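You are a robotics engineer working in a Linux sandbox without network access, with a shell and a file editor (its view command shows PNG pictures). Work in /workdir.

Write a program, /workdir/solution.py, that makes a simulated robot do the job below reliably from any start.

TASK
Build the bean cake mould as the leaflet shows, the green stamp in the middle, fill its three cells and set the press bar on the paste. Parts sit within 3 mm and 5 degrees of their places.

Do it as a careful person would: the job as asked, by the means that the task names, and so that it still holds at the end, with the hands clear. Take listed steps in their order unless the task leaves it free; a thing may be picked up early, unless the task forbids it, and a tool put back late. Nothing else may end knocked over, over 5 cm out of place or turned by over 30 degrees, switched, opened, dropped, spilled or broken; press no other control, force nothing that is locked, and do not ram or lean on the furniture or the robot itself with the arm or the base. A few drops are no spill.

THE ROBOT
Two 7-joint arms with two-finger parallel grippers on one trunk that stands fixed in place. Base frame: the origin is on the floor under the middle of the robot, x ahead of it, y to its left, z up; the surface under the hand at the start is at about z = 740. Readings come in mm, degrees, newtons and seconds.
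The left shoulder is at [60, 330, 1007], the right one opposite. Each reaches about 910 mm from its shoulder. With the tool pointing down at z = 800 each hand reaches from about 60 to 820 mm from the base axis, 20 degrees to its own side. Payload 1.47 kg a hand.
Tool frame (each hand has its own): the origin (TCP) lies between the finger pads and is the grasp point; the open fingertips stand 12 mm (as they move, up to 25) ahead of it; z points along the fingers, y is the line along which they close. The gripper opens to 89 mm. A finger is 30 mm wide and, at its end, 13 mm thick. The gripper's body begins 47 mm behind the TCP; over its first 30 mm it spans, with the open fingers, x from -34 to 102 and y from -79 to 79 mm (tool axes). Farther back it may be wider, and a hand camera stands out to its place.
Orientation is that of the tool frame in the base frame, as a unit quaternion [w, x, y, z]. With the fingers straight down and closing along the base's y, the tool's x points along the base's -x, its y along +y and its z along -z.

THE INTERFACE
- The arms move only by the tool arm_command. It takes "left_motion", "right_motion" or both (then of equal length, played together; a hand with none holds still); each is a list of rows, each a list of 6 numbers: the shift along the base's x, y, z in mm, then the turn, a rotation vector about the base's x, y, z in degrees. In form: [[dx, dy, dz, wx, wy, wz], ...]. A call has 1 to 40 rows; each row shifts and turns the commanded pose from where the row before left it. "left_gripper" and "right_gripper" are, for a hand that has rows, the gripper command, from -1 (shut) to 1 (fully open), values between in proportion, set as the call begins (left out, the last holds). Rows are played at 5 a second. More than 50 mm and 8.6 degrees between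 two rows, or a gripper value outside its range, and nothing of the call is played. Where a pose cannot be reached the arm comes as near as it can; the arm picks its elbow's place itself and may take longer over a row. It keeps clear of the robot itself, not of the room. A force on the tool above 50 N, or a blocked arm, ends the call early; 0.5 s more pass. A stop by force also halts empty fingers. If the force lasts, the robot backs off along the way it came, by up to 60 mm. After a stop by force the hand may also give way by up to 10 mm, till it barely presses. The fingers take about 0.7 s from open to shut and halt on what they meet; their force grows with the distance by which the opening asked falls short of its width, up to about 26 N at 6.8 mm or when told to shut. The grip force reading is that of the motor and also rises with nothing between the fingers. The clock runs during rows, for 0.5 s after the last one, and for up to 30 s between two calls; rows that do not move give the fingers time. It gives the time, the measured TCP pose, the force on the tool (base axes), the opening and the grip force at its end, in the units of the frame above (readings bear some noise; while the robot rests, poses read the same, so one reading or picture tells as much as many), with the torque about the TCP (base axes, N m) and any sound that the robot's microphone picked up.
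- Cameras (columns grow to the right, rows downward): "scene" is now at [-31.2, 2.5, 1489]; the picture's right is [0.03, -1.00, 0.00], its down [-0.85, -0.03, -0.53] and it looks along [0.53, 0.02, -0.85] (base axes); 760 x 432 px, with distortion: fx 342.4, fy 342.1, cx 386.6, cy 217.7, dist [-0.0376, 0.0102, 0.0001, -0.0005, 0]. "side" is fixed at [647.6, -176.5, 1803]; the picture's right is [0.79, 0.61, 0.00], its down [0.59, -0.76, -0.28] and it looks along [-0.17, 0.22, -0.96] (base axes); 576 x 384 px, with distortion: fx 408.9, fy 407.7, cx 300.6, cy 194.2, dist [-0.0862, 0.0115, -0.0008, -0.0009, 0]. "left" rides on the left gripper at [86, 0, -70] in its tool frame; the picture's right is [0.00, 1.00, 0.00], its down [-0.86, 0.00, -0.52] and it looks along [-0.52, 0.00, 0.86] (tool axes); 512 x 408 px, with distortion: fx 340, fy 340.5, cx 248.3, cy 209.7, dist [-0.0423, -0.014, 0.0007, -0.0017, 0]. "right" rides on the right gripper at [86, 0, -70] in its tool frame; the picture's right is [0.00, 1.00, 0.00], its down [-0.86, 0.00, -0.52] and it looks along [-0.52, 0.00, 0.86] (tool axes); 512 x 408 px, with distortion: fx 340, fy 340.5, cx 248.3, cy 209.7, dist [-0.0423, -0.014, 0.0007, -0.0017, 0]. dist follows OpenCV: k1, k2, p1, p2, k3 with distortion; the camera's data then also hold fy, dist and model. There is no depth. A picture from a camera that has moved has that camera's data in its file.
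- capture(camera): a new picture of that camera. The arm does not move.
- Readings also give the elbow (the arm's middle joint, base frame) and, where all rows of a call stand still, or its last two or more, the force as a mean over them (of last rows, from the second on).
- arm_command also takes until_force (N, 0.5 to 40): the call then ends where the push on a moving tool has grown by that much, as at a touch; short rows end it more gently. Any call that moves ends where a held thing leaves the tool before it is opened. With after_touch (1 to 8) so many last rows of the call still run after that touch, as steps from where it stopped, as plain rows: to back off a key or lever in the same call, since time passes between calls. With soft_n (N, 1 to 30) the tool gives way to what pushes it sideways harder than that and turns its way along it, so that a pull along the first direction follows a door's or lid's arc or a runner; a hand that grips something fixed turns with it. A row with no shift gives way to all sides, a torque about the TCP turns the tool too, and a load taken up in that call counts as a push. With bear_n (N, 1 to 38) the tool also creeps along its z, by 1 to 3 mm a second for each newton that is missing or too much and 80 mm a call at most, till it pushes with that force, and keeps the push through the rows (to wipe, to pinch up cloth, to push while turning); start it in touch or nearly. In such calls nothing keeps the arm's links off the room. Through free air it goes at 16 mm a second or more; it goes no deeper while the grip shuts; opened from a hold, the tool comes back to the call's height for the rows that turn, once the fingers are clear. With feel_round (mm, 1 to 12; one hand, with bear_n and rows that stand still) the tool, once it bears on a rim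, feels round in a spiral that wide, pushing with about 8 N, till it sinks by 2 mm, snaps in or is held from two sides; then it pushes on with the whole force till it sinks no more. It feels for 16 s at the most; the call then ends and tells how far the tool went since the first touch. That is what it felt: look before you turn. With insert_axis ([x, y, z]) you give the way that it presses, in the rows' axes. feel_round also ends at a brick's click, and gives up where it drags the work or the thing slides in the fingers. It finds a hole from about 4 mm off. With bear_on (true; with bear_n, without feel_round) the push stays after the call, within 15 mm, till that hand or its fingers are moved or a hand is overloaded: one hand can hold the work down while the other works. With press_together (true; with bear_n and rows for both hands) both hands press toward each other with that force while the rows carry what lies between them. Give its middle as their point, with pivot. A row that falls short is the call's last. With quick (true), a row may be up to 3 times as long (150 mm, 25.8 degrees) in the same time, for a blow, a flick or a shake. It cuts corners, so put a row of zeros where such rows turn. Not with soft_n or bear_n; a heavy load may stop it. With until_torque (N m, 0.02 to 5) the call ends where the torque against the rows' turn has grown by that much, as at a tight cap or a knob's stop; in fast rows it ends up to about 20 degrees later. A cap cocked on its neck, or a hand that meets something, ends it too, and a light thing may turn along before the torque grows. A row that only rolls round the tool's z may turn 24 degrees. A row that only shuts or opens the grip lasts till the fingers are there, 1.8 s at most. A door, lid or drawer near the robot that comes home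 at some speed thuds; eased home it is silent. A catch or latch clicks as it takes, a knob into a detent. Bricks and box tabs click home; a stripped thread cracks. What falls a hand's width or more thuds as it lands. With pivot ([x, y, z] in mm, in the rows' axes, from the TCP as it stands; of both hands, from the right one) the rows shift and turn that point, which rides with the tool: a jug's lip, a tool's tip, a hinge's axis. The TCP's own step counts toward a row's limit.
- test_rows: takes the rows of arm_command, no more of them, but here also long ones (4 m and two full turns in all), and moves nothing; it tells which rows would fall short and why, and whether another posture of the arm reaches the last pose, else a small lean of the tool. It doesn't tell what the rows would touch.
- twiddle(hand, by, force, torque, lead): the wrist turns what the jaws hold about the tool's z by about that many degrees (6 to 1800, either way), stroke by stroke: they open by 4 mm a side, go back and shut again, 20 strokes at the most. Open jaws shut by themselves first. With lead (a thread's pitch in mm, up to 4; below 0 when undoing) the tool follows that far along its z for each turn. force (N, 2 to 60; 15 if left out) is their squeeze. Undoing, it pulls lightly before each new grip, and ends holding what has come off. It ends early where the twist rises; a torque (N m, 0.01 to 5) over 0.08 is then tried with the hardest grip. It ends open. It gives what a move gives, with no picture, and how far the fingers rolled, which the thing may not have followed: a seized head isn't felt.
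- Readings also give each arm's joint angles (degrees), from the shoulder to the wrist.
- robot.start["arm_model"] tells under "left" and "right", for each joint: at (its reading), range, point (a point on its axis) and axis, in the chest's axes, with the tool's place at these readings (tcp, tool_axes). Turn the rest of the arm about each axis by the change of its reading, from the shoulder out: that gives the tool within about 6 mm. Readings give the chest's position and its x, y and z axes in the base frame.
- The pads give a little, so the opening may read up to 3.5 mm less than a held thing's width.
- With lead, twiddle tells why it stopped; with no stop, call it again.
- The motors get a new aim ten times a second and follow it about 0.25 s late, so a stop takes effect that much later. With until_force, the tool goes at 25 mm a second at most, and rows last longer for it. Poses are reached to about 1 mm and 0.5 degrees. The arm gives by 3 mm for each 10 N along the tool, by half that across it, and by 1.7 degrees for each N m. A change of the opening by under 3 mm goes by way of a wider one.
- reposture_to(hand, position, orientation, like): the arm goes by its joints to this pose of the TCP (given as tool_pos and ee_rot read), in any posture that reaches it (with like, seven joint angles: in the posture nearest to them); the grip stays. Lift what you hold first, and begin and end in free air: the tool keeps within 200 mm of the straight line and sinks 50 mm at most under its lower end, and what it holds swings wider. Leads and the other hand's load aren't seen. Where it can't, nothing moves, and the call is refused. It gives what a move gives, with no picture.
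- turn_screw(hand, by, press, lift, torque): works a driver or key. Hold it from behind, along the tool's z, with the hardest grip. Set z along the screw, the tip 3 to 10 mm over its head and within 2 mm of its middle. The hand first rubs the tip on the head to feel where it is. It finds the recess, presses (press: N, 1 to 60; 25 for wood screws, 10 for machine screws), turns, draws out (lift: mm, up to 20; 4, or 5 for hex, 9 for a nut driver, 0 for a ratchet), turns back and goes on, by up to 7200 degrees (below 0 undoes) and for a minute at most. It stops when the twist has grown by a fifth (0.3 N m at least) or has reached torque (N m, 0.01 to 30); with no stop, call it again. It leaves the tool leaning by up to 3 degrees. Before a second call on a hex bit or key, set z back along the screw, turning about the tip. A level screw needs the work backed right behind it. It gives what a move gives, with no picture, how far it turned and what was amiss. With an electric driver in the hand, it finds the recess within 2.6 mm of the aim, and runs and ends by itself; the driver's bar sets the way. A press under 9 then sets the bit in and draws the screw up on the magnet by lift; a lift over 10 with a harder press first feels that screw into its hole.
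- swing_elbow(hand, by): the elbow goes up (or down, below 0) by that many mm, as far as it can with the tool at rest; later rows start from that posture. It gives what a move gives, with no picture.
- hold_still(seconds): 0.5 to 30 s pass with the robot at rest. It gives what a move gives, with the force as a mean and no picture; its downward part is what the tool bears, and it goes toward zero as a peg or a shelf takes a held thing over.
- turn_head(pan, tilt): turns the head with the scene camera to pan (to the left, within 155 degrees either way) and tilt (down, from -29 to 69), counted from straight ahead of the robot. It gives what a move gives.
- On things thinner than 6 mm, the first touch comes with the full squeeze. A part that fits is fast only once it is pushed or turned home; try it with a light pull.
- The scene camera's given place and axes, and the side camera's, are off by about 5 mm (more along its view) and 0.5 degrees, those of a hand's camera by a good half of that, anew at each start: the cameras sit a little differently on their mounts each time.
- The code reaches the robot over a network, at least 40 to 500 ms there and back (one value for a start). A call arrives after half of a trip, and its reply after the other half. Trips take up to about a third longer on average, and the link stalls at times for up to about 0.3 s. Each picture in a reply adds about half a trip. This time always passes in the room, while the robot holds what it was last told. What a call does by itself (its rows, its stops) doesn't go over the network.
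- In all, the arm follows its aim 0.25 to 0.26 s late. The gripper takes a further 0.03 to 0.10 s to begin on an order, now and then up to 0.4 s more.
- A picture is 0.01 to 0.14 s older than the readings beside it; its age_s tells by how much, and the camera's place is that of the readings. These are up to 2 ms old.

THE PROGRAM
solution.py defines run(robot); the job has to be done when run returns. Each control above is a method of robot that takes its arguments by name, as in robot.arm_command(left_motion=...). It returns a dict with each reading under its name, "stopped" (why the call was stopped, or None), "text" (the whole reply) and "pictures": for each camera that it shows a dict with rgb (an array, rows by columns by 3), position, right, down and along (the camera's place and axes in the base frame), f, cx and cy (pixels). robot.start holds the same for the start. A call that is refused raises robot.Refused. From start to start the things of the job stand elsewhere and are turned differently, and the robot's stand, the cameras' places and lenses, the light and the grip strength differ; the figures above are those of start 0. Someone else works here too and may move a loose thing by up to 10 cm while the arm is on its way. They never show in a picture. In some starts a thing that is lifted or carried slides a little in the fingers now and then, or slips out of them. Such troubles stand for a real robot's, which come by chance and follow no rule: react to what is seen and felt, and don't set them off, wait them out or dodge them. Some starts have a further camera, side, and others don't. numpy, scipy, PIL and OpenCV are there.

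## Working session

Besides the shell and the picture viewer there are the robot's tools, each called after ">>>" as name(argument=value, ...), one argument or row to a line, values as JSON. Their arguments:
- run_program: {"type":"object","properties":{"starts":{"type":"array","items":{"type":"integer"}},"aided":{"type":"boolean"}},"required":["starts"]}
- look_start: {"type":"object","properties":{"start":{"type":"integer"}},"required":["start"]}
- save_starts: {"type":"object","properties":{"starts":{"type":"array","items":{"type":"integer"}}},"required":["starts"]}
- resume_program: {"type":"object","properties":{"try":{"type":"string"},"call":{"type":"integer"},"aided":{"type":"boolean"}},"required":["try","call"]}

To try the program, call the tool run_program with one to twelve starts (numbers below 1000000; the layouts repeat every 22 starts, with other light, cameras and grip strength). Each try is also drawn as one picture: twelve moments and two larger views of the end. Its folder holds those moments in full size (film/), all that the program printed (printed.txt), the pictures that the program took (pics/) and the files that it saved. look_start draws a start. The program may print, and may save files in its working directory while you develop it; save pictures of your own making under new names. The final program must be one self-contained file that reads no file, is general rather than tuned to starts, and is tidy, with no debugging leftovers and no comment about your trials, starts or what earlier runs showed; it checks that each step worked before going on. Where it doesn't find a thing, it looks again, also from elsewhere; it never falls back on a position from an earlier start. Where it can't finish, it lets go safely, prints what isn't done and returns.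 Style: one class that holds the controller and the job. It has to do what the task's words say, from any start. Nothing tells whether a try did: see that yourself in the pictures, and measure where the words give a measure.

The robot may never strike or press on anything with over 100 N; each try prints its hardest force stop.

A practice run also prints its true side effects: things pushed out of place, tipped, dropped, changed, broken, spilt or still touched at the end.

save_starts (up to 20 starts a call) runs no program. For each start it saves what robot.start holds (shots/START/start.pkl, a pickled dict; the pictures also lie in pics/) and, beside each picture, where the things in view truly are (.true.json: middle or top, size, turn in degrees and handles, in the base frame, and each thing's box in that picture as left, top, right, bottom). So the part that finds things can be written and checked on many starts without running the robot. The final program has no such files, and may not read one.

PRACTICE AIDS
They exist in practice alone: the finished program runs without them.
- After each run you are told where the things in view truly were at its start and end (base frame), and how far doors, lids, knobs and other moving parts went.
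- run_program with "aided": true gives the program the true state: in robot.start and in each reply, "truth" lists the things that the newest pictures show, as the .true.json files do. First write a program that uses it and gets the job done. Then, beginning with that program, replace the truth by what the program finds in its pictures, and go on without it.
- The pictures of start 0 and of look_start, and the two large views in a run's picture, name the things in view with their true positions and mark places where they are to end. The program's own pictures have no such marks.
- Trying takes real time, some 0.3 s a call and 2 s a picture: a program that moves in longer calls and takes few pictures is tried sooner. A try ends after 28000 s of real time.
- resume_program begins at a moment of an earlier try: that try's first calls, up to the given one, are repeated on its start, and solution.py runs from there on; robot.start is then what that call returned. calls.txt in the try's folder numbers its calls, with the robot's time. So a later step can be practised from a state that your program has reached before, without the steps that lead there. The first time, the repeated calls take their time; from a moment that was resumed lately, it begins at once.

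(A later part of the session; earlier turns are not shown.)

View /workdir/pics/m.png

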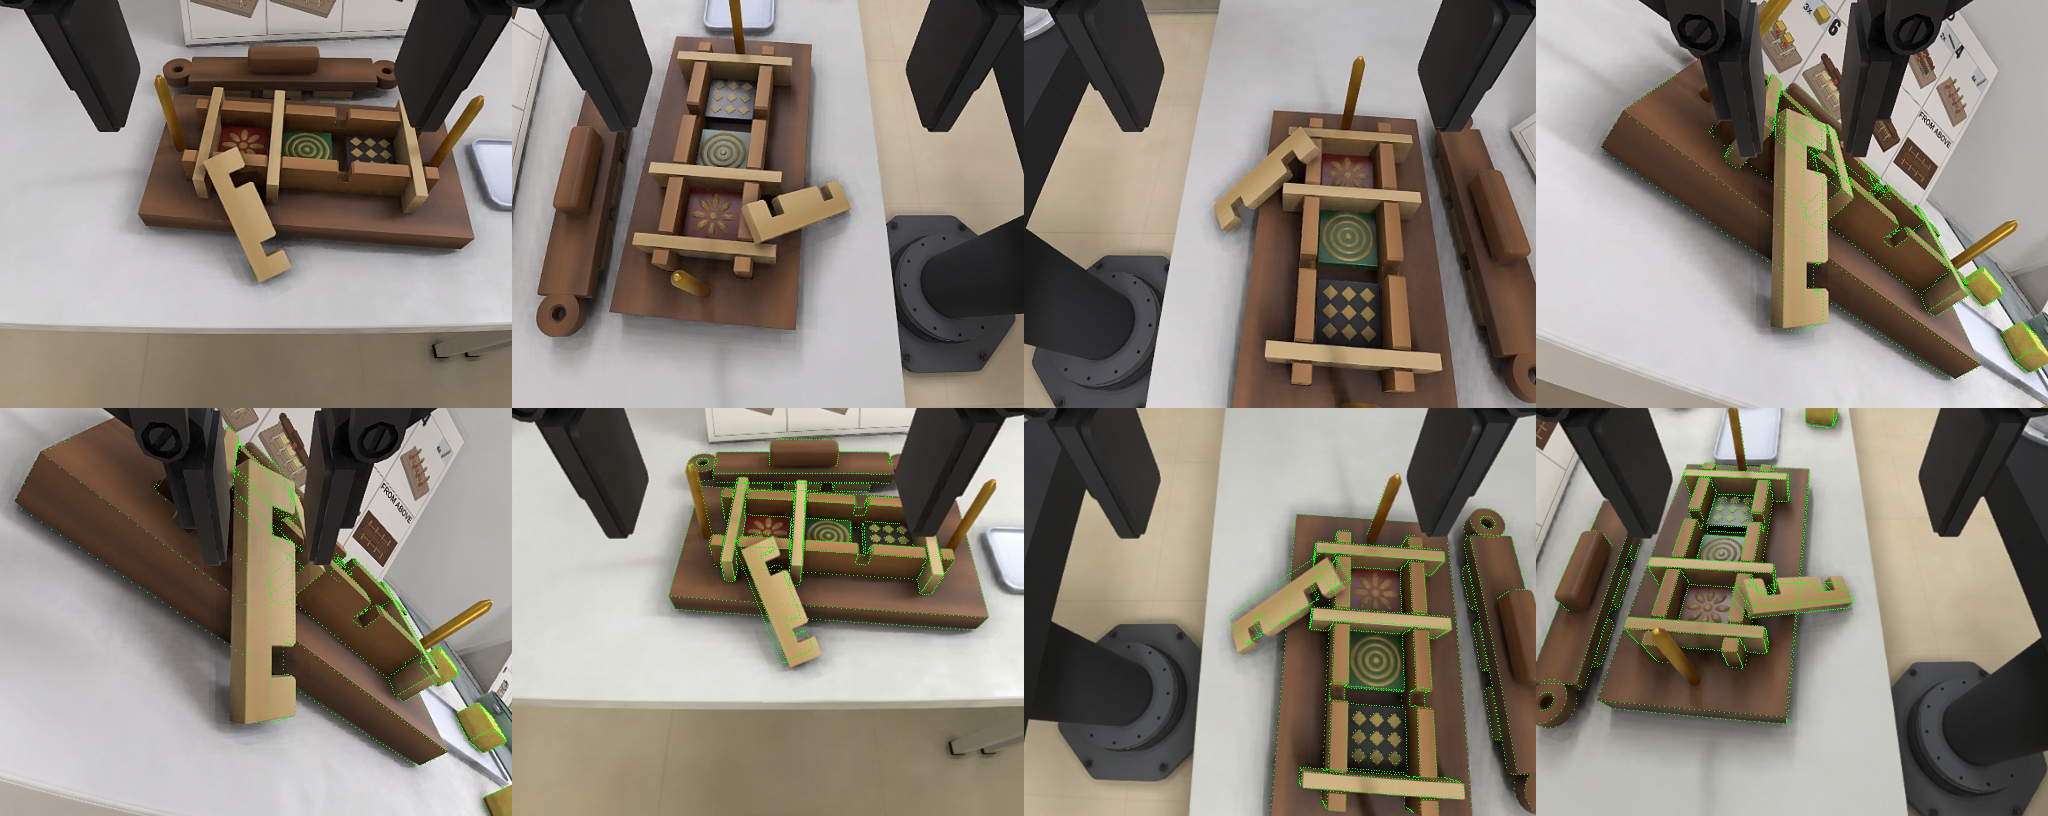

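```bash
cd /workdir && wc -l src/*.py && cat mk.sh && cat src/a_geom.py && cat src/path.py
```

```text
  271 src/a_geom.py
  441 src/b_vision.py
  748 src/c_robot.py
  104 src/path.py
  164 src/z_dev.py
 1728 total
cat src/a_geom.py src/b_vision.py src/path.py src/c_robot.py src/z_dev.py > solution.py
[ -n "$1" ] && echo "$1" >> solution.py
python3 -m py_compile solution.py
"""Builds the bean cake mould: stamps, rails, cross slats, paste blocks, press bar.

Each part is found by fitting a model of its edges to the hand cameras' pictures. A held part and
the board are measured in one picture, the part is lowered under a force guard, and its seat is
checked before the next part is taken. Lengths are in mm, angles in degrees, poses are 4 x 4.
"""
from contextlib import suppress
from functools import lru_cache
from itertools import chain, islice, product
from types import SimpleNamespace

import cv2
import numpy as np
from numpy.linalg import inv, norm
from scipy.optimize import least_squares
from scipy.spatial.transform import Rotation

TABLE_Z = 740.0
BOARD_TOP = 25.1
POST_X, POST_TOP = 122.0, 112.0
FULL_OPENING = 89.0
SIDE = {"left": 1, "right": -1}


# ---------------------------------------------------------------- poses and boxes

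def pose(position=(0, 0, 0), turn=(0, 0, 0)):
    matrix = np.eye(4)
    matrix[:3, :3] = Rotation.from_rotvec(turn, degrees=True).as_matrix()
    matrix[:3, 3] = position
    return matrix


def shift(x=0.0, y=0.0, z=0.0):
    return pose((x, y, z))


def spin(x=0.0, y=0.0, z=0.0):
    return pose(turn=(x, y, z))


def turn_of(matrix):
    return Rotation.from_matrix(matrix[:3, :3]).as_rotvec(degrees=True)


def twist_of(matrix):
    return np.r_[matrix[:3, 3], turn_of(matrix)]


def yaw_of(matrix):
    return np.degrees(np.arctan2(matrix[1, 0], matrix[0, 0]))


def tilt_of(matrix):
    return np.degrees(np.arccos(np.clip(matrix[2, 2], -1, 1)))


def mapped(matrix, points):
    return np.asarray(points) @ matrix[:3, :3].T + matrix[:3, 3]


def unit(vectors):
    return vectors / np.maximum(norm(vectors, axis=-1, keepdims=True), 1e-9)


def tool_pose(position, heading=0.0, lean=0.0):
    """Fingers down, the camera looking towards the heading, the tips leaning that way."""
    return pose(position) @ spin(z=heading) @ spin(y=180 - lean)


def box(x, y, z):
    """Low and high corner; a single number stands for a span of that much to either side."""
    return np.array([(-s, s) if np.isscalar(s) else sorted(s) for s in (x, y, z)], float).T


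def corners(boxes):
    return np.array([corner for one in boxes for corner in product(*one.T)])


def box_distance(boxes, points):
    """The least distance of the points from the boxes, below zero inside."""
    beyond = np.maximum(boxes[:, 0] - points[:, None], points[:, None] - boxes[:, 1])
    return np.min(norm(np.maximum(beyond, 0), axis=2) + np.minimum(beyond.max(2), 0), initial=np.inf)


def hidden(boxes, points, eye, margin):
    """For each point, whether one of the boxes, grown by the margin, stands between it and the eye."""
    ray = np.where(np.abs(eye - points) < 1e-9, 1e-9, eye - points)[:, None]
    low = (boxes[:, 0] - margin - points[:, None]) / ray
    high = (boxes[:, 1] + margin - points[:, None]) / ray
    enter, leave = np.minimum(low, high).max(2), np.maximum(low, high).min(2)
    return ((leave > enter) & (leave > 0) & (enter < 1)).any(1)


# ---------------------------------------------------------------- shapes

def rectangle(half_x, half_y, x=0.0, y=0.0):
    return np.array([(-half_x, -half_y), (half_x, -half_y), (half_x, half_y), (-half_x, half_y)]) + (x, y)


def circle(radius, x):
    angles = np.radians(np.arange(0, 360, 15))
    return np.c_[x + radius * np.cos(angles), radius * np.sin(angles)]


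def prism(outline, low, high, radius=0.0, rims=(0, 1), sides=True, step=3.0):
    """Samples on the edges of an outline (anticlockwise; clockwise for a hole) drawn out along z.

    A sample is a row of five vectors: point, tangent, both faces' normals, and the edge's radius.
    """
    def spaced(length):
        count = max(1, int((length - 2 * radius) / step))
        return radius + (length - 2 * radius) * (np.arange(count) + 0.8) / (count + 0.6)

    points = np.c_[outline, np.zeros(len(outline))]
    spans = np.roll(points, -1, 0) - points
    up = np.array([0.0, 0.0, 1.0])
    normals = np.cross(unit(spans), up)
    rows = []
    for point, span, normal, before in zip(points, spans, normals, np.roll(normals, 1, 0)):
        for rim, along in product(rims, spaced(norm(span))):
            place = point + along * unit(span) + (low, high)[rim] * up
            rows.append([place, unit(span), normal, (2 * rim - 1) * up, [radius] * 3])
        if sides and np.cross(before, normal)[2] > 0:
            rounding = [radius if abs(before @ normal) < 0.1 else 0.0] * 3
            rows += [[point + (low + z) * up, up, before, normal, rounding] for z in spaced(high - low)]
    return np.array(rows)


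def box_edges(one, radius=0.0, step=3.0):
    outline = rectangle(*(one[1, :2] - one[0, :2]) / 2, *one[:, :2].mean(0))
    return prism(outline, *one[:, 2], radius, step=step)


def make_shape(colour, hull, boxes, edges):
    """The hull serves the coarse search, the edges the fine fit, the boxes hiding and clearance."""
    edges = np.concatenate(edges)
    step = np.clip(np.ptp(hull, axis=0).max() / 10, 7, 20)
    return SimpleNamespace(colour=colour, hull=hull, boxes=np.array(boxes), edges=edges,
                           outline=box_edges(hull, step=step), middle=hull.mean(0),
                           points=np.r_[edges[::2, 0], corners(boxes)])


def notched_shape(colour, length, thickness, height, notches, width, from_top):
    depth, chamfer = 15.3, 1.5
    outline = [(-length / 2, 0), (length / 2, 0), (length / 2, height)]
    for x in sorted(notches, reverse=True):
        side = [(width / 2 + chamfer, height), (width / 2, height - chamfer), (width / 2, height - depth)]
        outline += [(x + u, z) for u, z in side] + [(x - u, z) for u, z in side[::-1]]
    outline.append((-length / 2, height))
    ends = [-length / 2] + [x + s * width / 2 for x in sorted(notches) for s in (-1, 1)] + [length / 2]
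    back, teeth = (0, height - depth), (height - depth, height)
    if not from_top:
        outline = [(x, height - z) for x, z in outline[::-1]]
        back, teeth = (depth, height), (0, depth)
    boxes = [box(length / 2, thickness / 2, back)]
    boxes += [box(span, thickness / 2, teeth) for span in zip(ends[::2], ends[1::2])]
    edges = prism(outline, -thickness / 2, thickness / 2, 0.6, step=2.0)[:, :, [0, 2, 1]]
    return make_shape(colour, box(length / 2, thickness / 2, (0, height)), boxes, [edges])


def board_shape():
    slab = box(144.8, 74.8, (1, BOARD_TOP))
    hollows = [rectangle(18.75, 18.75, x=x) for x in (-60, 0, 60)]
    hollows += [rectangle(108.75, 6.75, y=y) for y in (-31, 31)]
    edges = [box_edges(slab, step=4.0)]
    edges += [prism(hollow[::-1], 0, BOARD_TOP, rims=(1,), sides=False, step=4.0) for hollow in hollows]
    edges += [prism(circle(5, x), BOARD_TOP + 3, 100, rims=(), step=4.0) for x in (-POST_X, POST_X)]
    posts = [box((x - 4.5, x + 4.5), 4.5, (BOARD_TOP, POST_TOP)) for x in (-POST_X, POST_X)]
    return make_shape("wood", slab, [slab] + posts, edges)


def stamp_shape(colour):
    plate = box(23.5, 23.5, (5, 14))
    edges = [box_edges(plate, 0.8, step=2.0), prism(rectangle(18, 18), 0, 5, rims=(0,), sides=False)]
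    if colour == "black":
        diamond = 5.6 * np.array([(1, 0), (0, 1), (-1, 0), (0, -1)])
        places = product((-13.6, 0, 13.6), repeat=2)
        edges += [prism(diamond + place, 14, 14.9, rims=(1,), sides=False) for place in places]
    return make_shape(colour, plate, [plate, box(18, 18, (0, 5))], edges)


def paste_shape():
    block = box(20.9, 20.9, (0, 33.8))
    return make_shape("yellow", block, [block], [box_edges(block, 2.8, step=2.0)])


def bar_shape():
    beam, handle = box(108, 22, (12, 26)), box(40, 11, (16, 50))
    pads = [box((x - 22, x + 22), 22, (0, 12)) for x in (-60, 0, 60)]
    edges = [box_edges(beam, 2.0), box_edges(handle, 5.0)] + [box_edges(pad, 0.5) for pad in pads]
    edges += [prism(circle(18, x), 12, 26) for x in (-POST_X, POST_X)]
    edges += [prism(circle(7.4, x)[::-1], 12, 26, rims=(1,), sides=False) for x in (-POST_X, POST_X)]
    eyes = [box((x - 15, x + 15), 15, (12, 26)) for x in (-POST_X, POST_X)]
    return make_shape("wood", box(138, 21, (10, 26)), [beam, handle] + pads + eyes, edges)


def joined_shape(base, parts):
    """One shape of a base and the parts (shape, pose) that sit squarely on it."""
    boxes, edges = list(base.boxes), [base.edges]
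    for shape, where in parts:
        moved = [mapped(where, corners([one])) for one in shape.boxes]
        boxes += [np.sort(points, 0).reshape(2, 4, 3).mean(1) for points in moved]
        turned = shape.edges[:, :4] @ where[:3, :3].T
        turned[:, 0] += where[:3, 3]
        edges.append(np.concatenate([turned, shape.edges[:, 4:]], 1))
    return make_shape(base.colour, base.hull, boxes, edges)


def solid_shape(boxes, step):
    hull = np.array([boxes[:, 0].min(0), boxes[:, 1].max(0)])
    return make_shape(None, hull, boxes, [box_edges(one, step=step) for one in boxes])


def gap_between(shape, where, other, other_where):
    """The least distance between two shapes, below zero where they overlap; 40 at most."""
    gap = 40.0
    for first, second, relative in ((shape, other, inv(where) @ other_where), (other, shape, inv(other_where) @ where)):
        points = mapped(relative, second.points)
        near = ((points > first.boxes[:, 0].min(0) - gap) & (points < first.boxes[:, 1].max(0) + gap)).all(1)
        gap = min(gap, box_distance(first.boxes, points[near]))
    return gap


def height_map(things, middle, margin=0, half=600):
    """A function that gives the height of the table, or of the things on it, within a margin of points."""
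    grid, origin = np.full((2 * half, 2 * half), TABLE_Z, np.float32), middle[:2] - half
    blocks = [mapped(where, corners([one])) for shape, where in things for one in shape.boxes]
    for block in sorted(blocks, key=lambda points: points[:, 2].max()):
        cv2.fillConvexPoly(grid, cv2.convexHull((block[:, :2] - origin).astype(np.int32)), block[:, 2].max())
    grid = cv2.dilate(grid, cv2.getStructuringElement(cv2.MORPH_ELLIPSE, (2 * margin + 1,) * 2))

    def heights(points):
        cells = np.clip(points[..., :2] - origin, 0, 2 * half - 1).astype(np.int32)
        return grid[cells[..., 1], cells[..., 0]]
    return heights


RESTS = [spin(), spin(x=90), spin(x=-90), spin(x=180), spin(y=90), spin(y=-90)]
SHAPES = {
    "board": board_shape(),
    "press bar": bar_shape(),
    "rail": notched_shape("tan wood", 216, 12, 35, (-90, -30, 30, 90), 11.2, from_top=True),
    "slat": notched_shape("pale wood", 110, 10, 30, (-31, 31), 13.2, from_top=False),
    "paste": paste_shape(),
    "green stamp": stamp_shape("green"),
    "red stamp": stamp_shape("red"),
    "black stamp": stamp_shape("black"),
}
LEAFLET_SLOPE = 26.0
LEAFLET = solid_shape(np.array([box((z * np.tan(np.radians(LEAFLET_SLOPE)) - 8, 200), 218, (z, z + 30))
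                                for z in range(0, 265, 30)]), 20.0)


def tip_reach(opening):
    """How far the fingertips stand ahead of the TCP: they ride on a parallelogram of 55 mm links."""
    return np.sqrt(55 ** 2 - (opening / 2 - 9) ** 2) - 30


def finger_boxes(opening):
    tip, inner = tip_reach(opening), opening / 2
    layers = [(15, 0, 7, 0, 44), (9, 7, 14, 3, 44), (16, 2, 19, 37, 75), (14, 19, 32, 48, 75)]
    return np.array([box(half, (s * (inner + near), s * (inner + far)), (tip - front, tip - back))
                     for half, near, far, front, back in layers for s in (-1, 1)])


@lru_cache
def hand_shape(opening):
    body = [box(30, 50, (-85, -46)), box((-56, 40), 52, (-160, -85)), box(9, 79, (-90, -44)),
            box((70, 104), 16, (-100, -59)), box((40, 90), 8, (-135, -80)), box(48, 48, (-290, -160))]
    return solid_shape(np.r_[finger_boxes(opening), body], 6.0)


def straight_path(start, end, step):
    """Poses from start (left out) to end, no farther apart than a step and 8 degrees."""
    turn, travel = turn_of(inv(start) @ end), end[:3, 3] - start[:3, 3]
    count = int(np.ceil(max(1, norm(travel) / step, norm(turn) / 8)))
    return [shift(*share * travel) @ start @ spin(*share * turn) for share in np.arange(1, count + 1) / count]


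def path_through(poses, step=35.0):
    return [one for start, end in zip(poses, poses[1:]) if not np.allclose(start, end)
            for one in straight_path(start, end, step)]


def rows_between(poses):
    return [np.r_[(after - before)[:3, 3], turn_of(after @ inv(before))].tolist()
            for before, after in zip(poses, poses[1:])]


def nearest_on_path(poses, tool):
    """Where on a path a stopped tool's commanded pose lies; the tool's own pose if it is far off."""
    fine = [poses[0]] + path_through(poses, 0.25)
    offsets = [norm((p - tool)[:3, 3]) + 50 * norm((p - tool)[:3, :3]) for p in fine]
    return fine[np.argmin(offsets)] if min(offsets) < 5 else tool


# ---------------------------------------------------------------- grips and seats

def make_grips(yaws, width, top, depth, offsets, leans, cants, extra_cost=0.0):
    """Ways to hold a part by its sides, the fingers' lowest corner at a depth under its top.

    A lean is about the closing line. A cant is across it, so the part tilts as the pads close.
    """
    grips = []
    for yaw, offset, lean, cant in product(yaws, offsets, leans, cants):
        inside = (depth - 15 * np.sin(np.radians(abs(lean)))) / np.cos(np.radians(lean))
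        middle = shift(offset, 0, top - depth / 2) @ spin(z=yaw)
        fingers = shift(z=depth / 2) @ spin(y=180 - lean) @ shift(z=inside - tip_reach(width))
        tilt = np.sin(np.radians(abs(cant)))
        rise = max(0.0, width / 2 * tilt - (top - depth / 2) * (1 - np.cos(np.radians(cant))))
        grips.append(SimpleNamespace(
            width=width, hold=middle @ fingers, take=shift(z=rise) @ middle @ spin(x=cant) @ fingers,
            opening=round(min(FULL_OPENING, width + 9 + 1.5 * depth * tilt)), cant=cant,
            release=round(width + (4 if width < 20 else 7)),
            cost=extra_cost + abs(offset) / 4 + max(-0.6 * lean, lean) + 2.5 * abs(cant)))
    return grips


def either_way(*values):
    return [0, *values, *(-value for value in values)]


QUARTERS, HALVES = (0, 90, 180, 270), (0, 180)
STAMP_GRIPS = make_grips(QUARTERS, 47, 14, 6.5, [0], either_way(6, 12), [0])
GRIPS = {
    "green stamp": STAMP_GRIPS, "red stamp": STAMP_GRIPS, "black stamp": STAMP_GRIPS,
    "rail": make_grips(HALVES, 12, 35, 17, either_way(20, 45), either_way(10, 20), either_way(12, 24)),
    "slat": make_grips(HALVES, 10, 30, 16, either_way(7), either_way(10, 18, 24, 30, 36), either_way(12, 22, 32)),
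    "paste": make_grips(QUARTERS, 42, 34, 12, [0], either_way(8, 16, 23, 30), either_way(8)),
    "press bar": (make_grips(HALVES, 22, 50, 20, [0], either_way(10, 20), either_way(6, 12))
                  + make_grips((90, 270), 80, 50, 20, [0], either_way(10, 20), [0], extra_cost=20)),
}


def all_round_grips(blocks, axes):
    """Ways to take a part that rests on any side, by one of its blocks, closing along one of its axes."""
    grips = []
    for block, rest, yaw in product(blocks, RESTS, QUARTERS):
        frame = shift(*block.mean(0)) @ inv(rest) @ spin(z=yaw)
        _, width, height = np.abs(frame[:3, :3].T @ np.ptp(block, axis=0)).round()
        if "xyz"[np.abs(frame[:3, 1]).argmax()] in axes:
            for grip in make_grips([0], width, height, min(height - 2.5, 17), [0], either_way(15, 30, 45), either_way(12)):
                grip.hold, grip.take = (frame @ shift(z=-height / 2) @ tool for tool in (grip.hold, grip.take))
                grips.append(grip)
    return grips


ANY_GRIPS = {
    **{kind: all_round_grips([SHAPES[kind].hull], "xy") for kind in GRIPS if "stamp" in kind},
    "rail": all_round_grips([box((x - 20, x + 20), 6, (0, 35)) for x in (-60, 0, 60)], "yz"),
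    "slat": all_round_grips([box((x - 15, x + 15), 5, (0, 30)) for x in (-40, 0, 40)], "yz"),
    "paste": all_round_grips([SHAPES["paste"].hull], "xyz"),
    "press bar": all_round_grips([box((x - 22, x + 22), 22, (0, 26)) for x in (-60, 60)], "yz"),
}


def make_seat(kind, x, y, z, sink, turns, yaw=0.0, play=1.9):
    """A place on the board: how far the part sinks into it, the turns under which it fits alike, its play there."""
    return SimpleNamespace(kind=kind, pose=shift(x, y, z) @ spin(z=yaw), sink=sink, turns=turns, play=play)


def make_job(part=None, hand=None, grip=None, cost=np.inf, seat=None, sink=0):
    """One trip of a hand with a part: to a seat (its pose on the board) or, without one, to a free place."""
    return SimpleNamespace(part=part, hand=hand, grip=grip, cost=cost, seat=seat, sink=sink,
                           held=grip and inv(grip.hold), origin=None, helper=None, meeting=None)


# In the leaflet's order. The board's x points to the robot's left.
SEATS = ([make_seat(f"{colour} stamp", x, 0, 21, 5, QUARTERS) for colour, x in (("green", 0), ("red", 60), ("black", -60))]
         + [make_seat("rail", 0, y, 21, 5, HALVES) for y in (-31, 31)]
         + [make_seat("slat", x, 0, 26, 30, HALVES, yaw=90) for x in (90, -90, 30, -30)]
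         + [make_seat("paste", x, 0, 36, 20, QUARTERS) for x in (0, 60, -60)]
         + [make_seat("press bar", 0, 0, 70, 42, HALVES, play=2.9)])
LAYERS = (range(0, 3), range(3, 5), range(5, 9), range(9, 12), range(12, 13))
```

```bash
cd /workdir && cat src/b_vision.py
```

```text
# ---------------------------------------------------------------- pictures

RESTING = (5, 5, 0.05, 0.02, 0.02, 5)

def white_of(rgb):
    """The colour of the white table in a picture, or None where too little of it shows."""
    pixels = rgb[::4, ::4].reshape(-1, 3).astype(np.float32)
    top = pixels.max(1)
    pale = (top - pixels.min(1) < 0.2 * top) & (top > 0.65 * np.percentile(top, 97))
    return np.median(pixels[pale], axis=0) if pale.mean() > 0.04 else None


def colour_maps(rgb, white, scale):
    """For each colour of a part, how well each pixel fits it, from 0 to 1 (scale: pixels a mm)."""
    balanced = cv2.GaussianBlur(rgb, (0, 0), 0.7) / white.astype(np.float32)
    hue, saturation, value = cv2.split(cv2.cvtColor(balanced, cv2.COLOR_RGB2HSV))
    hue = np.where(hue > 300, hue - 360, hue)

    def within(channel, low, high, soft):
        return np.clip(np.minimum(channel - low, high - channel) / soft + 0.5, 0, 1)

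    def morph(field, kind, size):
        return cv2.morphologyEx(field, kind, np.ones((int(size * scale) | 1,) * 2))

    tinted = within(saturation, 0.2, 2, 0.1) * within(value, 0.1, 9, 0.05)
    maps = {
        "tinted": tinted,
        "wood": within(saturation, 0.14, 2, 0.1) * within(value, 0.1, 9, 0.05) * within(hue, 3, 33, 4),
        "pale wood": tinted * within(hue, 31, 44, 4) * within(saturation, 0, 0.68, 0.1),
        "yellow": within(saturation, 0.33, 2, 0.1) * within(hue, 43, 66, 4),
        "green": within(saturation, 0.12, 2, 0.08) * within(hue, 80, 175, 10),
        "red": tinted * within(hue, -25, 6, 4),
        "gilt": tinted * within(hue, 26, 72, 4),
    }
    maps["tan wood"] = maps["wood"] * (0.55 + 0.45 * within(hue, 24.5, 40, 3))
    # The stamps bear gilt patterns. The black one turns grey in glare, so its pattern stands for it.
    warm = tinted * within(hue, 0, 100, 4)
    for name in ("green", "red"):
        maps[name] = np.maximum(maps[name], warm * morph(morph(maps[name], cv2.MORPH_OPEN, 2), cv2.MORPH_CLOSE, 46))
    taken = np.maximum(morph(warm, cv2.MORPH_OPEN, 16), np.maximum(maps["green"], maps["red"]))
    pattern = morph(tinted * within(hue, 28, 55, 4) * (1 - morph(taken, cv2.MORPH_DILATE, 5)), cv2.MORPH_CLOSE, 15)
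    between = pattern * (1 - morph(tinted, cv2.MORPH_DILATE, 2))
    level, share = (cv2.blur(field, (int(50 * scale),) * 2) for field in (value * between, between))
    plate = morph(pattern, cv2.MORPH_DILATE, 28) * within(value - level / (share + 1e-5), -1, 0.13, 0.1) * (1 - tinted)
    dark = morph(within(value, -1, 0.35, 0.1) * within(saturation, -1, 0.3, 0.1), cv2.MORPH_OPEN, 9)
    grey = 0.2 * within(value, -1, 0.8, 0.1) * (1 - tinted)
    maps["black"] = np.max([morph(pattern, cv2.MORPH_DILATE, 5), plate, dark, grey], axis=0)
    return maps


def project(view, points):
    """Pixels of points given in the camera's frame, and whether each lies in the picture."""
    depth = np.maximum(points[..., 2], 1e-3)
    x, y = np.clip(points[..., 0] / depth, -2, 2), np.clip(points[..., 1] / depth, -2, 2)
    k1, k2, p1, p2 = view.distortion
    r = x * x + y * y
    gain = 1 + r * (k1 + k2 * r)
    u = view.focal[0] * (x * gain + 2 * p1 * x * y + p2 * (r + 2 * x * x)) + view.centre[0]
    v = view.focal[1] * (y * gain + 2 * p2 * x * y + p1 * (r + 2 * y * y)) + view.centre[1]
    rows, columns = view.rgb.shape[:2]
    inside = (depth > 10) & (r < 2.5) & (u > 3) & (v > 3) & (u < columns - 4) & (v < rows - 4)
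    return np.stack([u, v], -1), inside


def covered(view, solids):
    """The pixels that solids (pose, boxes, margin) cover."""
    mask = np.zeros(view.rgb.shape[:2], np.uint8)
    for where, boxes, margin in solids:
        for one in boxes:
            points = mapped(inv(view.pose) @ where, corners([one + [[-margin], [margin]]]))
            pixels = points[:, :2] / np.maximum(points[:, 2:], 5) * view.focal + view.centre
            if points[:, 2].max() > 5:
                cv2.fillConvexPoly(mask, cv2.convexHull(pixels.round().astype(np.int32)), 1)
    return mask > 0


def colour_at(view, field, points):
    """A map's values at points in the camera's frame; NaN outside the picture."""
    pixels, inside = project(view, points)
    pixels = np.where(inside[..., None], pixels + 0.5, 0).astype(np.int32)
    return np.where(inside, field[pixels[..., 1], pixels[..., 0]], np.nan)


def facing(edges, eye):
    """Which edges face the eye, which of them are contours, and the way out of the shape there."""
    sight = unit(eye - edges[:, 0])
    first, second = (sight * edges[:, 2]).sum(-1), (sight * edges[:, 3]).sum(-1)
    contour = first * second < 0
    outward = np.where(contour[..., None], np.abs(second)[..., None] * edges[:, 2]
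                       + np.abs(first)[..., None] * edges[:, 3], edges[:, 2] + edges[:, 3])
    return np.maximum(first, second) > 0, contour, unit(outward)


def outline_scores(views, fields, shape, poses):
    """For each pose, how well the part's colour fills its contour and ends there (at most 1)."""
    edges = shape.outline.astype(np.float32)
    total, seen, expected = np.zeros((3, len(poses)))
    for view, field in zip(views, fields):
        local = (inv(view.pose) @ poses).astype(np.float32)
        back, origin = local[:, :3, :3].transpose(0, 2, 1), local[:, None, :3, 3]
        _, contour, outward = facing(edges, -origin @ local[:, :3, :3])
        step = np.maximum(3.0, 1.5 * origin[..., 2:] / view.focal[0]).astype(np.float32) * outward
        inner = colour_at(view, field, (edges[:, 0] - step) @ back + origin)
        outer = colour_at(view, field, (edges[:, 0] + step) @ back + origin)
        known = contour & ~np.isnan(inner)
        total += np.where(known, inner * (1 - 0.7 * np.nan_to_num(outer, nan=0.3)), 0).sum(1)
        seen += known.sum(1)
        expected = np.maximum(expected, contour.sum(1))
    return total / np.maximum(seen, 0.5 * expected)


def visible_edges(view, shape, where, solids):
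    """Points, tangents, ways out and weights of the edge samples that show in a view (in the part's frame)."""
    eye = (inv(where) @ view.pose)[:3, 3]
    shown, contour, outward = facing(shape.edges, eye)
    sharp = (shape.edges[:, 2] * shape.edges[:, 3]).sum(1) < 0.8
    keep = contour | (shown & sharp & (shape.edges[:, 4, 0] < 4))
    keep &= project(view, mapped(inv(view.pose) @ where, shape.edges[:, 0]))[1]
    edges, contour, outward = shape.edges[keep], contour[keep], outward[keep]
    keep = ~hidden(shape.boxes, edges[:, 0], eye, -0.1)
    for other, boxes, margin in solids:
        to_other = inv(other) @ where
        keep &= ~hidden(boxes, mapped(to_other, edges[:, 0]), mapped(to_other, eye), margin)
    points = edges[:, 0] + edges[:, 4] * (outward - edges[:, 2] - edges[:, 3])
    weights = np.where(contour, 1.0, 0.5 / np.maximum(1, edges[:, 4, 0]))
    return points[keep], edges[keep, 1], outward[keep], weights[keep]


def find_edges(view, field, pixels, normals, contour, reach):
    """Offset along each normal to the likeliest edge within reach pixels, its strength, the brightness there.

    On a contour, an edge where the part's colour ends counts for more.
    """
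    offsets = np.arange(-reach - 1.75, reach + 1.76, 0.25)

    def along(image, aside):
        start = pixels + aside * normals[:, ::-1] * (-1, 1)
        grid = (start[:, None] + offsets[:, None] * normals[:, None]).astype(np.float32)
        return cv2.remap(image, grid, None, cv2.INTER_CUBIC, borderMode=cv2.BORDER_REPLICATE)

    profile, colour = sum(along(view.rgb, aside) for aside in (-1, 0, 1))[:, 3:-3] / 3, along(field, 0)
    slope = norm(profile[:, 4:] - profile[:, :-4], axis=2)
    before, middle, after, offsets = slope[:, :-2], slope[:, 1:-1], slope[:, 2:], offsets[6:-6]
    merit = ((middle > before) & (middle >= after)) * np.sqrt(middle) * np.exp(-(offsets / reach) ** 2)
    merit *= 1 + 2 * contour[:, None] * np.clip(colour[:, :-12] - colour[:, 12:], 0, 1)
    best = np.arange(len(merit)), merit.argmax(1)
    bend = np.minimum(before[best] - 2 * middle[best] + after[best], -1e-6)
    fraction = np.clip(0.5 * (before[best] - after[best]) / bend, -1, 1)
    return offsets[best[1]] + 0.25 * fraction, middle[best] * (merit[best] > 0), profile.max((1, 2))


def edge_equations(view, shape, where, frame, solids, reach):
    """Per edge sample: how it moves (px) per twist about the frame; offset, weight, strength, direction."""
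    points, tangents, outward, weights = visible_edges(view, shape, where, view.hand + solids)
    if not len(points):
        return np.zeros((0, 10))
    lengthwise = np.abs(tangents[:, 0]) > 0.9
    to_frame, to_camera = inv(frame) @ where, inv(view.pose) @ frame
    points, tangents, outward = mapped(to_frame, points), tangents @ to_frame[:3, :3].T, outward @ to_frame[:3, :3].T
    in_camera = mapped(to_camera, points)
    pixels = project(view, in_camera)[0]
    rates = np.stack([project(view, in_camera + 0.01 * axis)[0] - pixels for axis in to_camera[:3, :3].T], -1) * 100
    normals = unit((rates @ tangents[..., None])[..., 0])[:, ::-1] * (-1, 1)
    normals *= np.where(normals[:, None] @ rates @ outward[..., None] < 0, -1, 1)[:, 0]
    gradient = (normals[:, None] @ rates)[:, 0]
    reach = np.clip(max(reach, 0.7) * view.focal[0] / np.median(in_camera[:, 2]), 2, 16)
    offsets, strength, brightness = find_edges(view, view.maps[shape.colour], pixels, normals, weights == 1, reach)
    weights = weights * np.sqrt(np.clip((brightness - 30) / 50, 0.05, 1))
    return np.c_[gradient, np.radians(np.cross(points, gradient)), offsets, weights, strength, lengthwise]


def fit_edges(views, shape, guess, frame, spread, solids=(), reaches=(4, 2.5, 1.5, 0.8, 0.5)):
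    """Refine a pose on the edges, held to the guess by its spread (six values about the frame).

    Gives the pose and its support: the share of its edges that the pictures confirm, of those along
    its length or of the others, whichever is less.
    """
    stiffness = np.diag(1.0 / np.square(spread))
    where = guess
    for reach in reaches:
        rows = np.concatenate([edge_equations(view, shape, where, frame, list(solids), reach) for view in views])
        if len(rows) < 15:
            return guess, 0.0
        rates, offsets, weights, strength, lengthwise = rows[:, :6], *rows[:, 6:].T
        drift = twist_of(inv(frame) @ where @ inv(guess) @ frame)
        step = np.zeros(6)
        for tolerance in np.maximum(0.35, np.percentile(np.abs(offsets), 75) * np.array([2, 1, 0.7, 0.5, 0.35])):
            trust = 4 * weights * np.clip((strength - 3) / 20, 0, 1) / (1 + ((offsets - rates @ step) / tolerance) ** 2)
            step = np.linalg.solve(rates.T * trust @ rates + stiffness, rates.T * trust @ offsets - stiffness @ drift)
        where = frame @ pose(step[:3], step[3:]) @ inv(frame) @ where
    agrees = (np.abs(offsets - rates @ step) < np.maximum(1.1, 0.6 * norm(rates[:, :3], axis=1))) & (strength > 5)
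    confirmed_weight, all_weight = (np.bincount(lengthwise.astype(int), weights ** 2 * some, 2) for some in (agrees, 1))
    overall = confirmed_weight.sum() / (all_weight.sum() + 2)
    return where, np.min((confirmed_weight + 3 * overall) / (all_weight + 3))


def colour_fields(views, colour, solids=()):
    """Each view's map of a colour, NaN where the hand or one of the solids covers it."""
    return [np.where(covered(view, view.hand + list(solids)), np.nan, view.maps[colour]) for view in views]


def twist_poses(twists):
    moves = np.tile(np.eye(4), (len(twists), 1, 1))
    moves[:, :3, :3] = Rotation.from_rotvec(twists[:, 3:], degrees=True).as_matrix()
    moves[:, :3, 3] = twists[:, :3]
    return moves


def grid_poses(start, frame, *steps):
    """The start pose moved about the frame by each combination of the steps (x, y, z and turns)."""
    return frame @ twist_poses(np.stack(np.meshgrid(*steps), -1).reshape(-1, 6).astype(float)) @ inv(frame) @ start


def steps(span, step):
    return np.arange(-span, span + step / 2, step)


def in_colour(views, fields, points):
    """Whether a point shows the colour in some view, and another colour in none."""
    values = np.array([colour_at(view, field, mapped(inv(view.pose), points)) for view, field in zip(views, fields)])
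    return (values > 0.4).any(0), ~(values < 0.15).any(0)


def table_poses(views, fields, shape, zone, step):
    """Poses of a part standing in a zone (a box) that the colour in the views leaves possible."""
    size = np.ptp(shape.hull, axis=0)
    x, y = np.meshgrid(*(np.arange(low, high, step) for low, high in zone.T[:2]))
    places = np.c_[x.ravel(), y.ravel(), np.full(x.size, zone[0, 2] + shape.middle[2])]
    places = places[np.logical_and(*in_colour(views, fields, places))]
    poses = []
    for yaw in np.arange(0, 90 if size[0] == size[1] else 180, min(7.5, 90 * step / size[0])):
        turned = spin(z=yaw) @ shift(*-shape.middle)
        keep = places
        for reach in (0.4, -0.4, 0.2, -0.2):
            keep = keep[in_colour(views, fields, keep + reach * size[0] * turned[:3, 0])[1]]
        beside = [in_colour(views, fields, keep + side * 1.5 * norm(size[1:]) * turned[:3, 1]) for side in (-1, 1)]
        keep = keep[~np.all(beside, axis=(0, 1))]
        some = np.tile(turned, (len(keep), 1, 1))
        some[:, :3, 3] += keep
        poses.append(some)
    return np.concatenate(poses)


def best_poses(views, fields, shape, poses, count, apart, least):
    """The best scoring poses, no two with both their ends nearer to each other than apart."""
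    scores = np.concatenate([np.zeros(0)] + [outline_scores(views, fields, shape, poses[i:i + 2000])
                                             for i in range(0, len(poses), 2000)])
    middles = poses[:, :3, :3] @ shape.middle + poses[:, :3, 3]
    axes = poses[:, :3, 0] * (shape.hull[1, 0] - shape.hull[1, 1])
    found = []
    while len(found) < count and scores.max(initial=0) > least:
        best = scores.argmax()
        found.append(poses[best])
        swing = np.minimum(norm(axes - axes[best], axis=1), norm(axes + axes[best], axis=1))
        scores[norm(middles - middles[best], axis=1) + swing < apart] = 0
    return found


def likeliest(fits, expected):
    """Of several fits (pose, support) the one with the most support; of like ones, the nearest to a pose."""
    return max(fits, key=lambda fit: fit[1] - 0.008 * norm(twist_of(inv(expected) @ fit[0])))


def best_fit(views, shape, guesses, spread, solids, reaches=(4, 2.5, 1.5, 0.8, 0.5)):
    """The likeliest edge fit from several guesses, the first of them the expected pose; and its support."""
    return likeliest([fit_edges(views, shape, guess, guess @ shift(*shape.middle), spread, solids, reaches)
                      for guess in guesses], guesses[0])


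def fit_near(views, shape, guess, solids, span, turn, spread=RESTING):
    """Search and fit a part within span mm and turn degrees of a guess, in the plane that it rests on."""
    if shape.colour == "yellow":
        spread = np.maximum(spread, (0, 0, 2, 0, 0, 0))  # paste may lie on the tray
    fields = colour_fields(views, shape.colour, solids)
    frame = shift(*mapped(guess, shape.middle))
    across, round_z = steps(span, max(1.0, span / 7)), steps(turn, turn / 4)
    poses = grid_poses(guess, frame, across, across, 0, 0, 0, round_z)
    guesses = [guess] + best_poses(views, fields, shape, poses, 3, 4, 0.3)
    if shape.hull[1, 0] > 50:
        guesses += [guesses[:2][-1] @ shift(along) for along in (-12, -6, 6, 12)]
    return best_fit(views, shape, guesses, spread, solids)


def find_parts(views, kind, zone, solids, count):
    """Poses of up to count parts of a kind that stand upright in a zone, the clearest first."""
    def free(where, others):
        return all(box_distance(boxes, mapped(inv(other) @ where, shape.points)) > margin - 3
                   for other, boxes, margin in others)

    shape = SHAPES[kind]
    fields = colour_fields(views, shape.colour, solids)
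    guesses = best_poses(views, fields, shape, table_poses(views, fields, shape, zone, 5.0), 10 * count + 5, 22, 0.4)
    found, clear = [], []
    for guess in islice((guess for guess in guesses if free(guess, clear)), 2 * count + 3):
        where, support = fit_near(views, shape, guess, solids, 4, 6)
        score = support * outline_scores(views, fields, shape, where[None])[0]
        if support > 0.6 and score > 0.4 and face_agrees(views, shape, where):
            found.append((score, where))
        if support > 0.8 and score > 0.55:
            clear.append((where, shape.boxes, 3))
    kept = []
    for _, where in sorted(found, key=lambda one: -one[0]):
        if free(where, kept + solids):
            kept.append((where, shape.boxes, 3))
    return [where for where, _, _ in kept[:count]]


def face_agrees(views, shape, where):
    """For a stamp, whether its gilt pattern shows just if the pose has it face up."""
    if shape.colour not in ("green", "red", "black") or abs(where[2, 2]) < 0.5:
        return True
    face = mapped(where, np.array(list(product(steps(16, 2), steps(16, 2), [14]))))
    gilt = np.array([colour_at(view, view.maps["gilt"], mapped(inv(view.pose), face)) for view in views])
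    return (np.nansum(gilt) > 0.08 * np.isfinite(gilt).sum()) == (where[2, 2] > 0)


def find_fallen(views, shape, last, things, scatter=70):
    """The pose of a part that lies in any way, on anything, round its last pose; None if it does not show."""
    things = [(other, where @ shift(25) if other is LEAFLET else where) for other, where in things]
    solids = [(where, other.boxes, -0.5) for other, where in things]
    fields = colour_fields(views, shape.colour)
    heights = height_map(things, mapped(last, shape.middle))
    core = np.concatenate([box_edges(one + [[2], [-2]], step=14.0)[:, 0] for one in shape.boxes])
    random = np.random.default_rng(0)

    def misfit(poses):
        """How much each pose floats in the air or reaches into other things."""
        points = core @ poses[:, :3, :3].transpose(0, 2, 1) + poses[:, None, :3, 3]
        above = points[..., 2] - heights(points)
        return 0.02 * np.maximum(0, above.min(1) - 7) + 1.5 * (above < -3.5).mean(1)

    def scores(poses):
        return outline_scores(views, fields, shape, poses) - misfit(poses)

    def moved(poses, twists):
        return poses @ shift(*shape.middle) @ twist_poses(twists) @ shift(*-shape.middle)

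    def rated(guesses):
        where, support = best_fit(views, shape, guesses, (5, 5, 5, 10, 10, 10), solids)
        where, support = best_fit(views, shape, [where], (5, 5, 5, 10, 10, 10), solids)
        sound = misfit(where[None])[0] < 0.3 and face_agrees(views, shape, where)
        return sound * (support + 0.5 * scores(where[None])[0]), support * sound, where

    places = random.normal(mapped(last, shape.middle), scatter, (300000, 3))
    places[:, 2] = heights(places) + random.uniform(0, 45, len(places))
    places = places[np.logical_and(*in_colour(views, fields, places))]
    if not len(places):
        return None
    found = []
    for rest in RESTS:
        twists = np.c_[random.choice(places, 8000), np.zeros((8000, 2)), random.normal(yaw_of(last), 15, 8000)]
        twists[::2, 5] = random.uniform(-180, 180, 4000)
        poses = moved(twist_poses(twists) @ rest @ shift(*-shape.middle), random.normal(0, (0, 0, 0, 10, 7, 0), (8000, 6)))
        for keep, spread in ((120, 4), (60, 3), (30, 2), (15, 2), (8, 1), (4, 1)):
            poses = poses[np.argsort(-np.concatenate([scores(some) for some in np.array_split(poses, 4)]))[:keep]]
            poses = np.r_[poses, moved(np.repeat(poses, 1200 // keep, 0), random.normal(0, spread, (1200, 6)))]
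        found.append(rated(poses[:4]))
    for _, _, where in sorted(found, key=lambda one: -one[0])[:2]:
        found += [rated([where @ shift(*shape.middle) @ rest @ shift(*-shape.middle)]) for rest in RESTS[1:]]
    _, support, where = max(found, key=lambda one: one[0])
    if shape.colour == "yellow" and where[2, 2] < -0.3:
        where = where @ shift(*shape.middle) @ spin(x=180) @ shift(*-shape.middle)
    return where if support > 0.55 else None


def confirmed(views, shape, where, solids):
    """Whether two of the views each show a part plainly at a pose."""
    def shows(view):
        middle = mapped(inv(view.pose) @ where, shape.middle)
        return project(view, middle)[1] and fit_edges([view], shape, where, where, [0.01] * 6, solids, [0.7])[1] > 0.65
    return sum(map(shows, views)) >= 2


def find_leaflet(views, board):
    """The leaflet's pose behind the board, known by its two rows of four brown drawings, or None."""
    def on_page(offsets):
        drawings = np.c_[[147, 49, -49, -147] * 2, [196] * 4 + [60, 60, 78, 72]]
        across, up = (drawings[:, None] + offsets).reshape(-1, 2).T
        return mapped(spin(y=LEAFLET_SLOPE), np.c_[0 * up, across, up])

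    drawn = on_page([(0, -8), (-28, -8), (28, 0), (-12, -12), (12, -5), (0, 8)])
    blank = on_page([(0, 45), (0, -38), (-49, 25), (49, -25), (-49, -35), (49, 40)])
    points, signs = np.r_[drawn, blank], np.repeat([1, -1], len(drawn))
    fields = colour_fields(views, "wood")
    best = shift(board[0, 3] + 260, board[1, 3], TABLE_Z)
    for reach, step in ((1.0, 12), (0.08, 3)):
        poses = grid_poses(best, best, steps(180 * reach, step), steps(300 * reach, step), 0, 0, 0, steps(2.5 * step, step / 2))
        scores = 0
        for view, field in zip(views, fields):
            local = inv(view.pose) @ poses
            values = colour_at(view, field, points @ local[:, :3, :3].transpose(0, 2, 1) + local[:, None, :3, 3])
            scores = scores + np.nansum((2 * values - 1) * signs, axis=1) / len(points)
        best = poses[scores.argmax()]
    return best if scores.max() > 0.5 else None


# ---------------------------------------------------------------- the arm

WRIST_LENGTH, WRIST_REACH = 246.0, 725.0


def arm_forward(arm, angles):
    """The tool's pose in the chest's frame, and how it moves (mm, degrees) per degree of each joint."""
    axes, points = np.array(arm["axis"]), np.array(arm["point"])
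    turns = Rotation.from_rotvec(axes * (angles - arm["at"])[:, None], degrees=True).as_matrix()
    rotation, offset = np.eye(3), np.zeros(3)
    for i, turn in enumerate(turns):
        offset = offset + rotation @ (points[i] - turn @ points[i])
        rotation = rotation @ turn
        axes[i], points[i] = rotation @ axes[i], rotation @ points[i] + offset
    tool = shift(*rotation @ arm["tcp"] + offset)
    tool[:3, :3] = rotation @ np.array(arm["tool_axes"]).T
    return tool, np.c_[np.radians(np.cross(axes, tool[:3, 3] - points)), axes].T


def arm_posture(arm, target):
    """Joint angles that reach a pose in the chest's frame with the elbow high and bent, or None."""
    limits = np.array(arm["range"]) + (8, -8)
    limits[3] = (40, 177)
    radial = target[:3, 3] - arm["point"][0]
    if norm(radial - WRIST_LENGTH * target[:3, 2]) > WRIST_REACH:
        return None
    guess = np.array([np.degrees(np.arctan2(radial[1], radial[0])) * arm["axis"][0][2], 10, 0, 100, 0, 65, 0])
    tool, rates = arm_forward(arm, guess)
    roll = (turn_of(target @ inv(tool)) @ rates[3:, 6] + 180) % 360 - 180
    for last in [roll] + [roll - 360 * np.sign(roll)] * int(abs(roll) > 140):
        angles = np.r_[guess[:6], last]
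        for _ in range(24):
            tool, rates = arm_forward(arm, angles)
            error = np.r_[target[:3, 3] - tool[:3, 3], turn_of(target @ inv(tool))]
            beyond = np.clip(angles, *limits.T) - angles
            rows = np.r_[rates, np.diag(3.0 * (beyond != 0)), 0.02 * np.eye(7)[2:3], 0.05 * np.eye(7)]
            step = np.linalg.lstsq(rows, np.r_[error, 3 * beyond, -0.02 * angles[2], np.zeros(7)], rcond=None)[0]
            angles = angles + step * min(1, 20 / np.abs(step).max())
            if np.abs(step).max() < 0.2:
                break
        if np.abs(error).max() < 0.7 and np.abs(beyond).max() < 2 and abs(angles[2]) < 75:
            return angles
    return None
```

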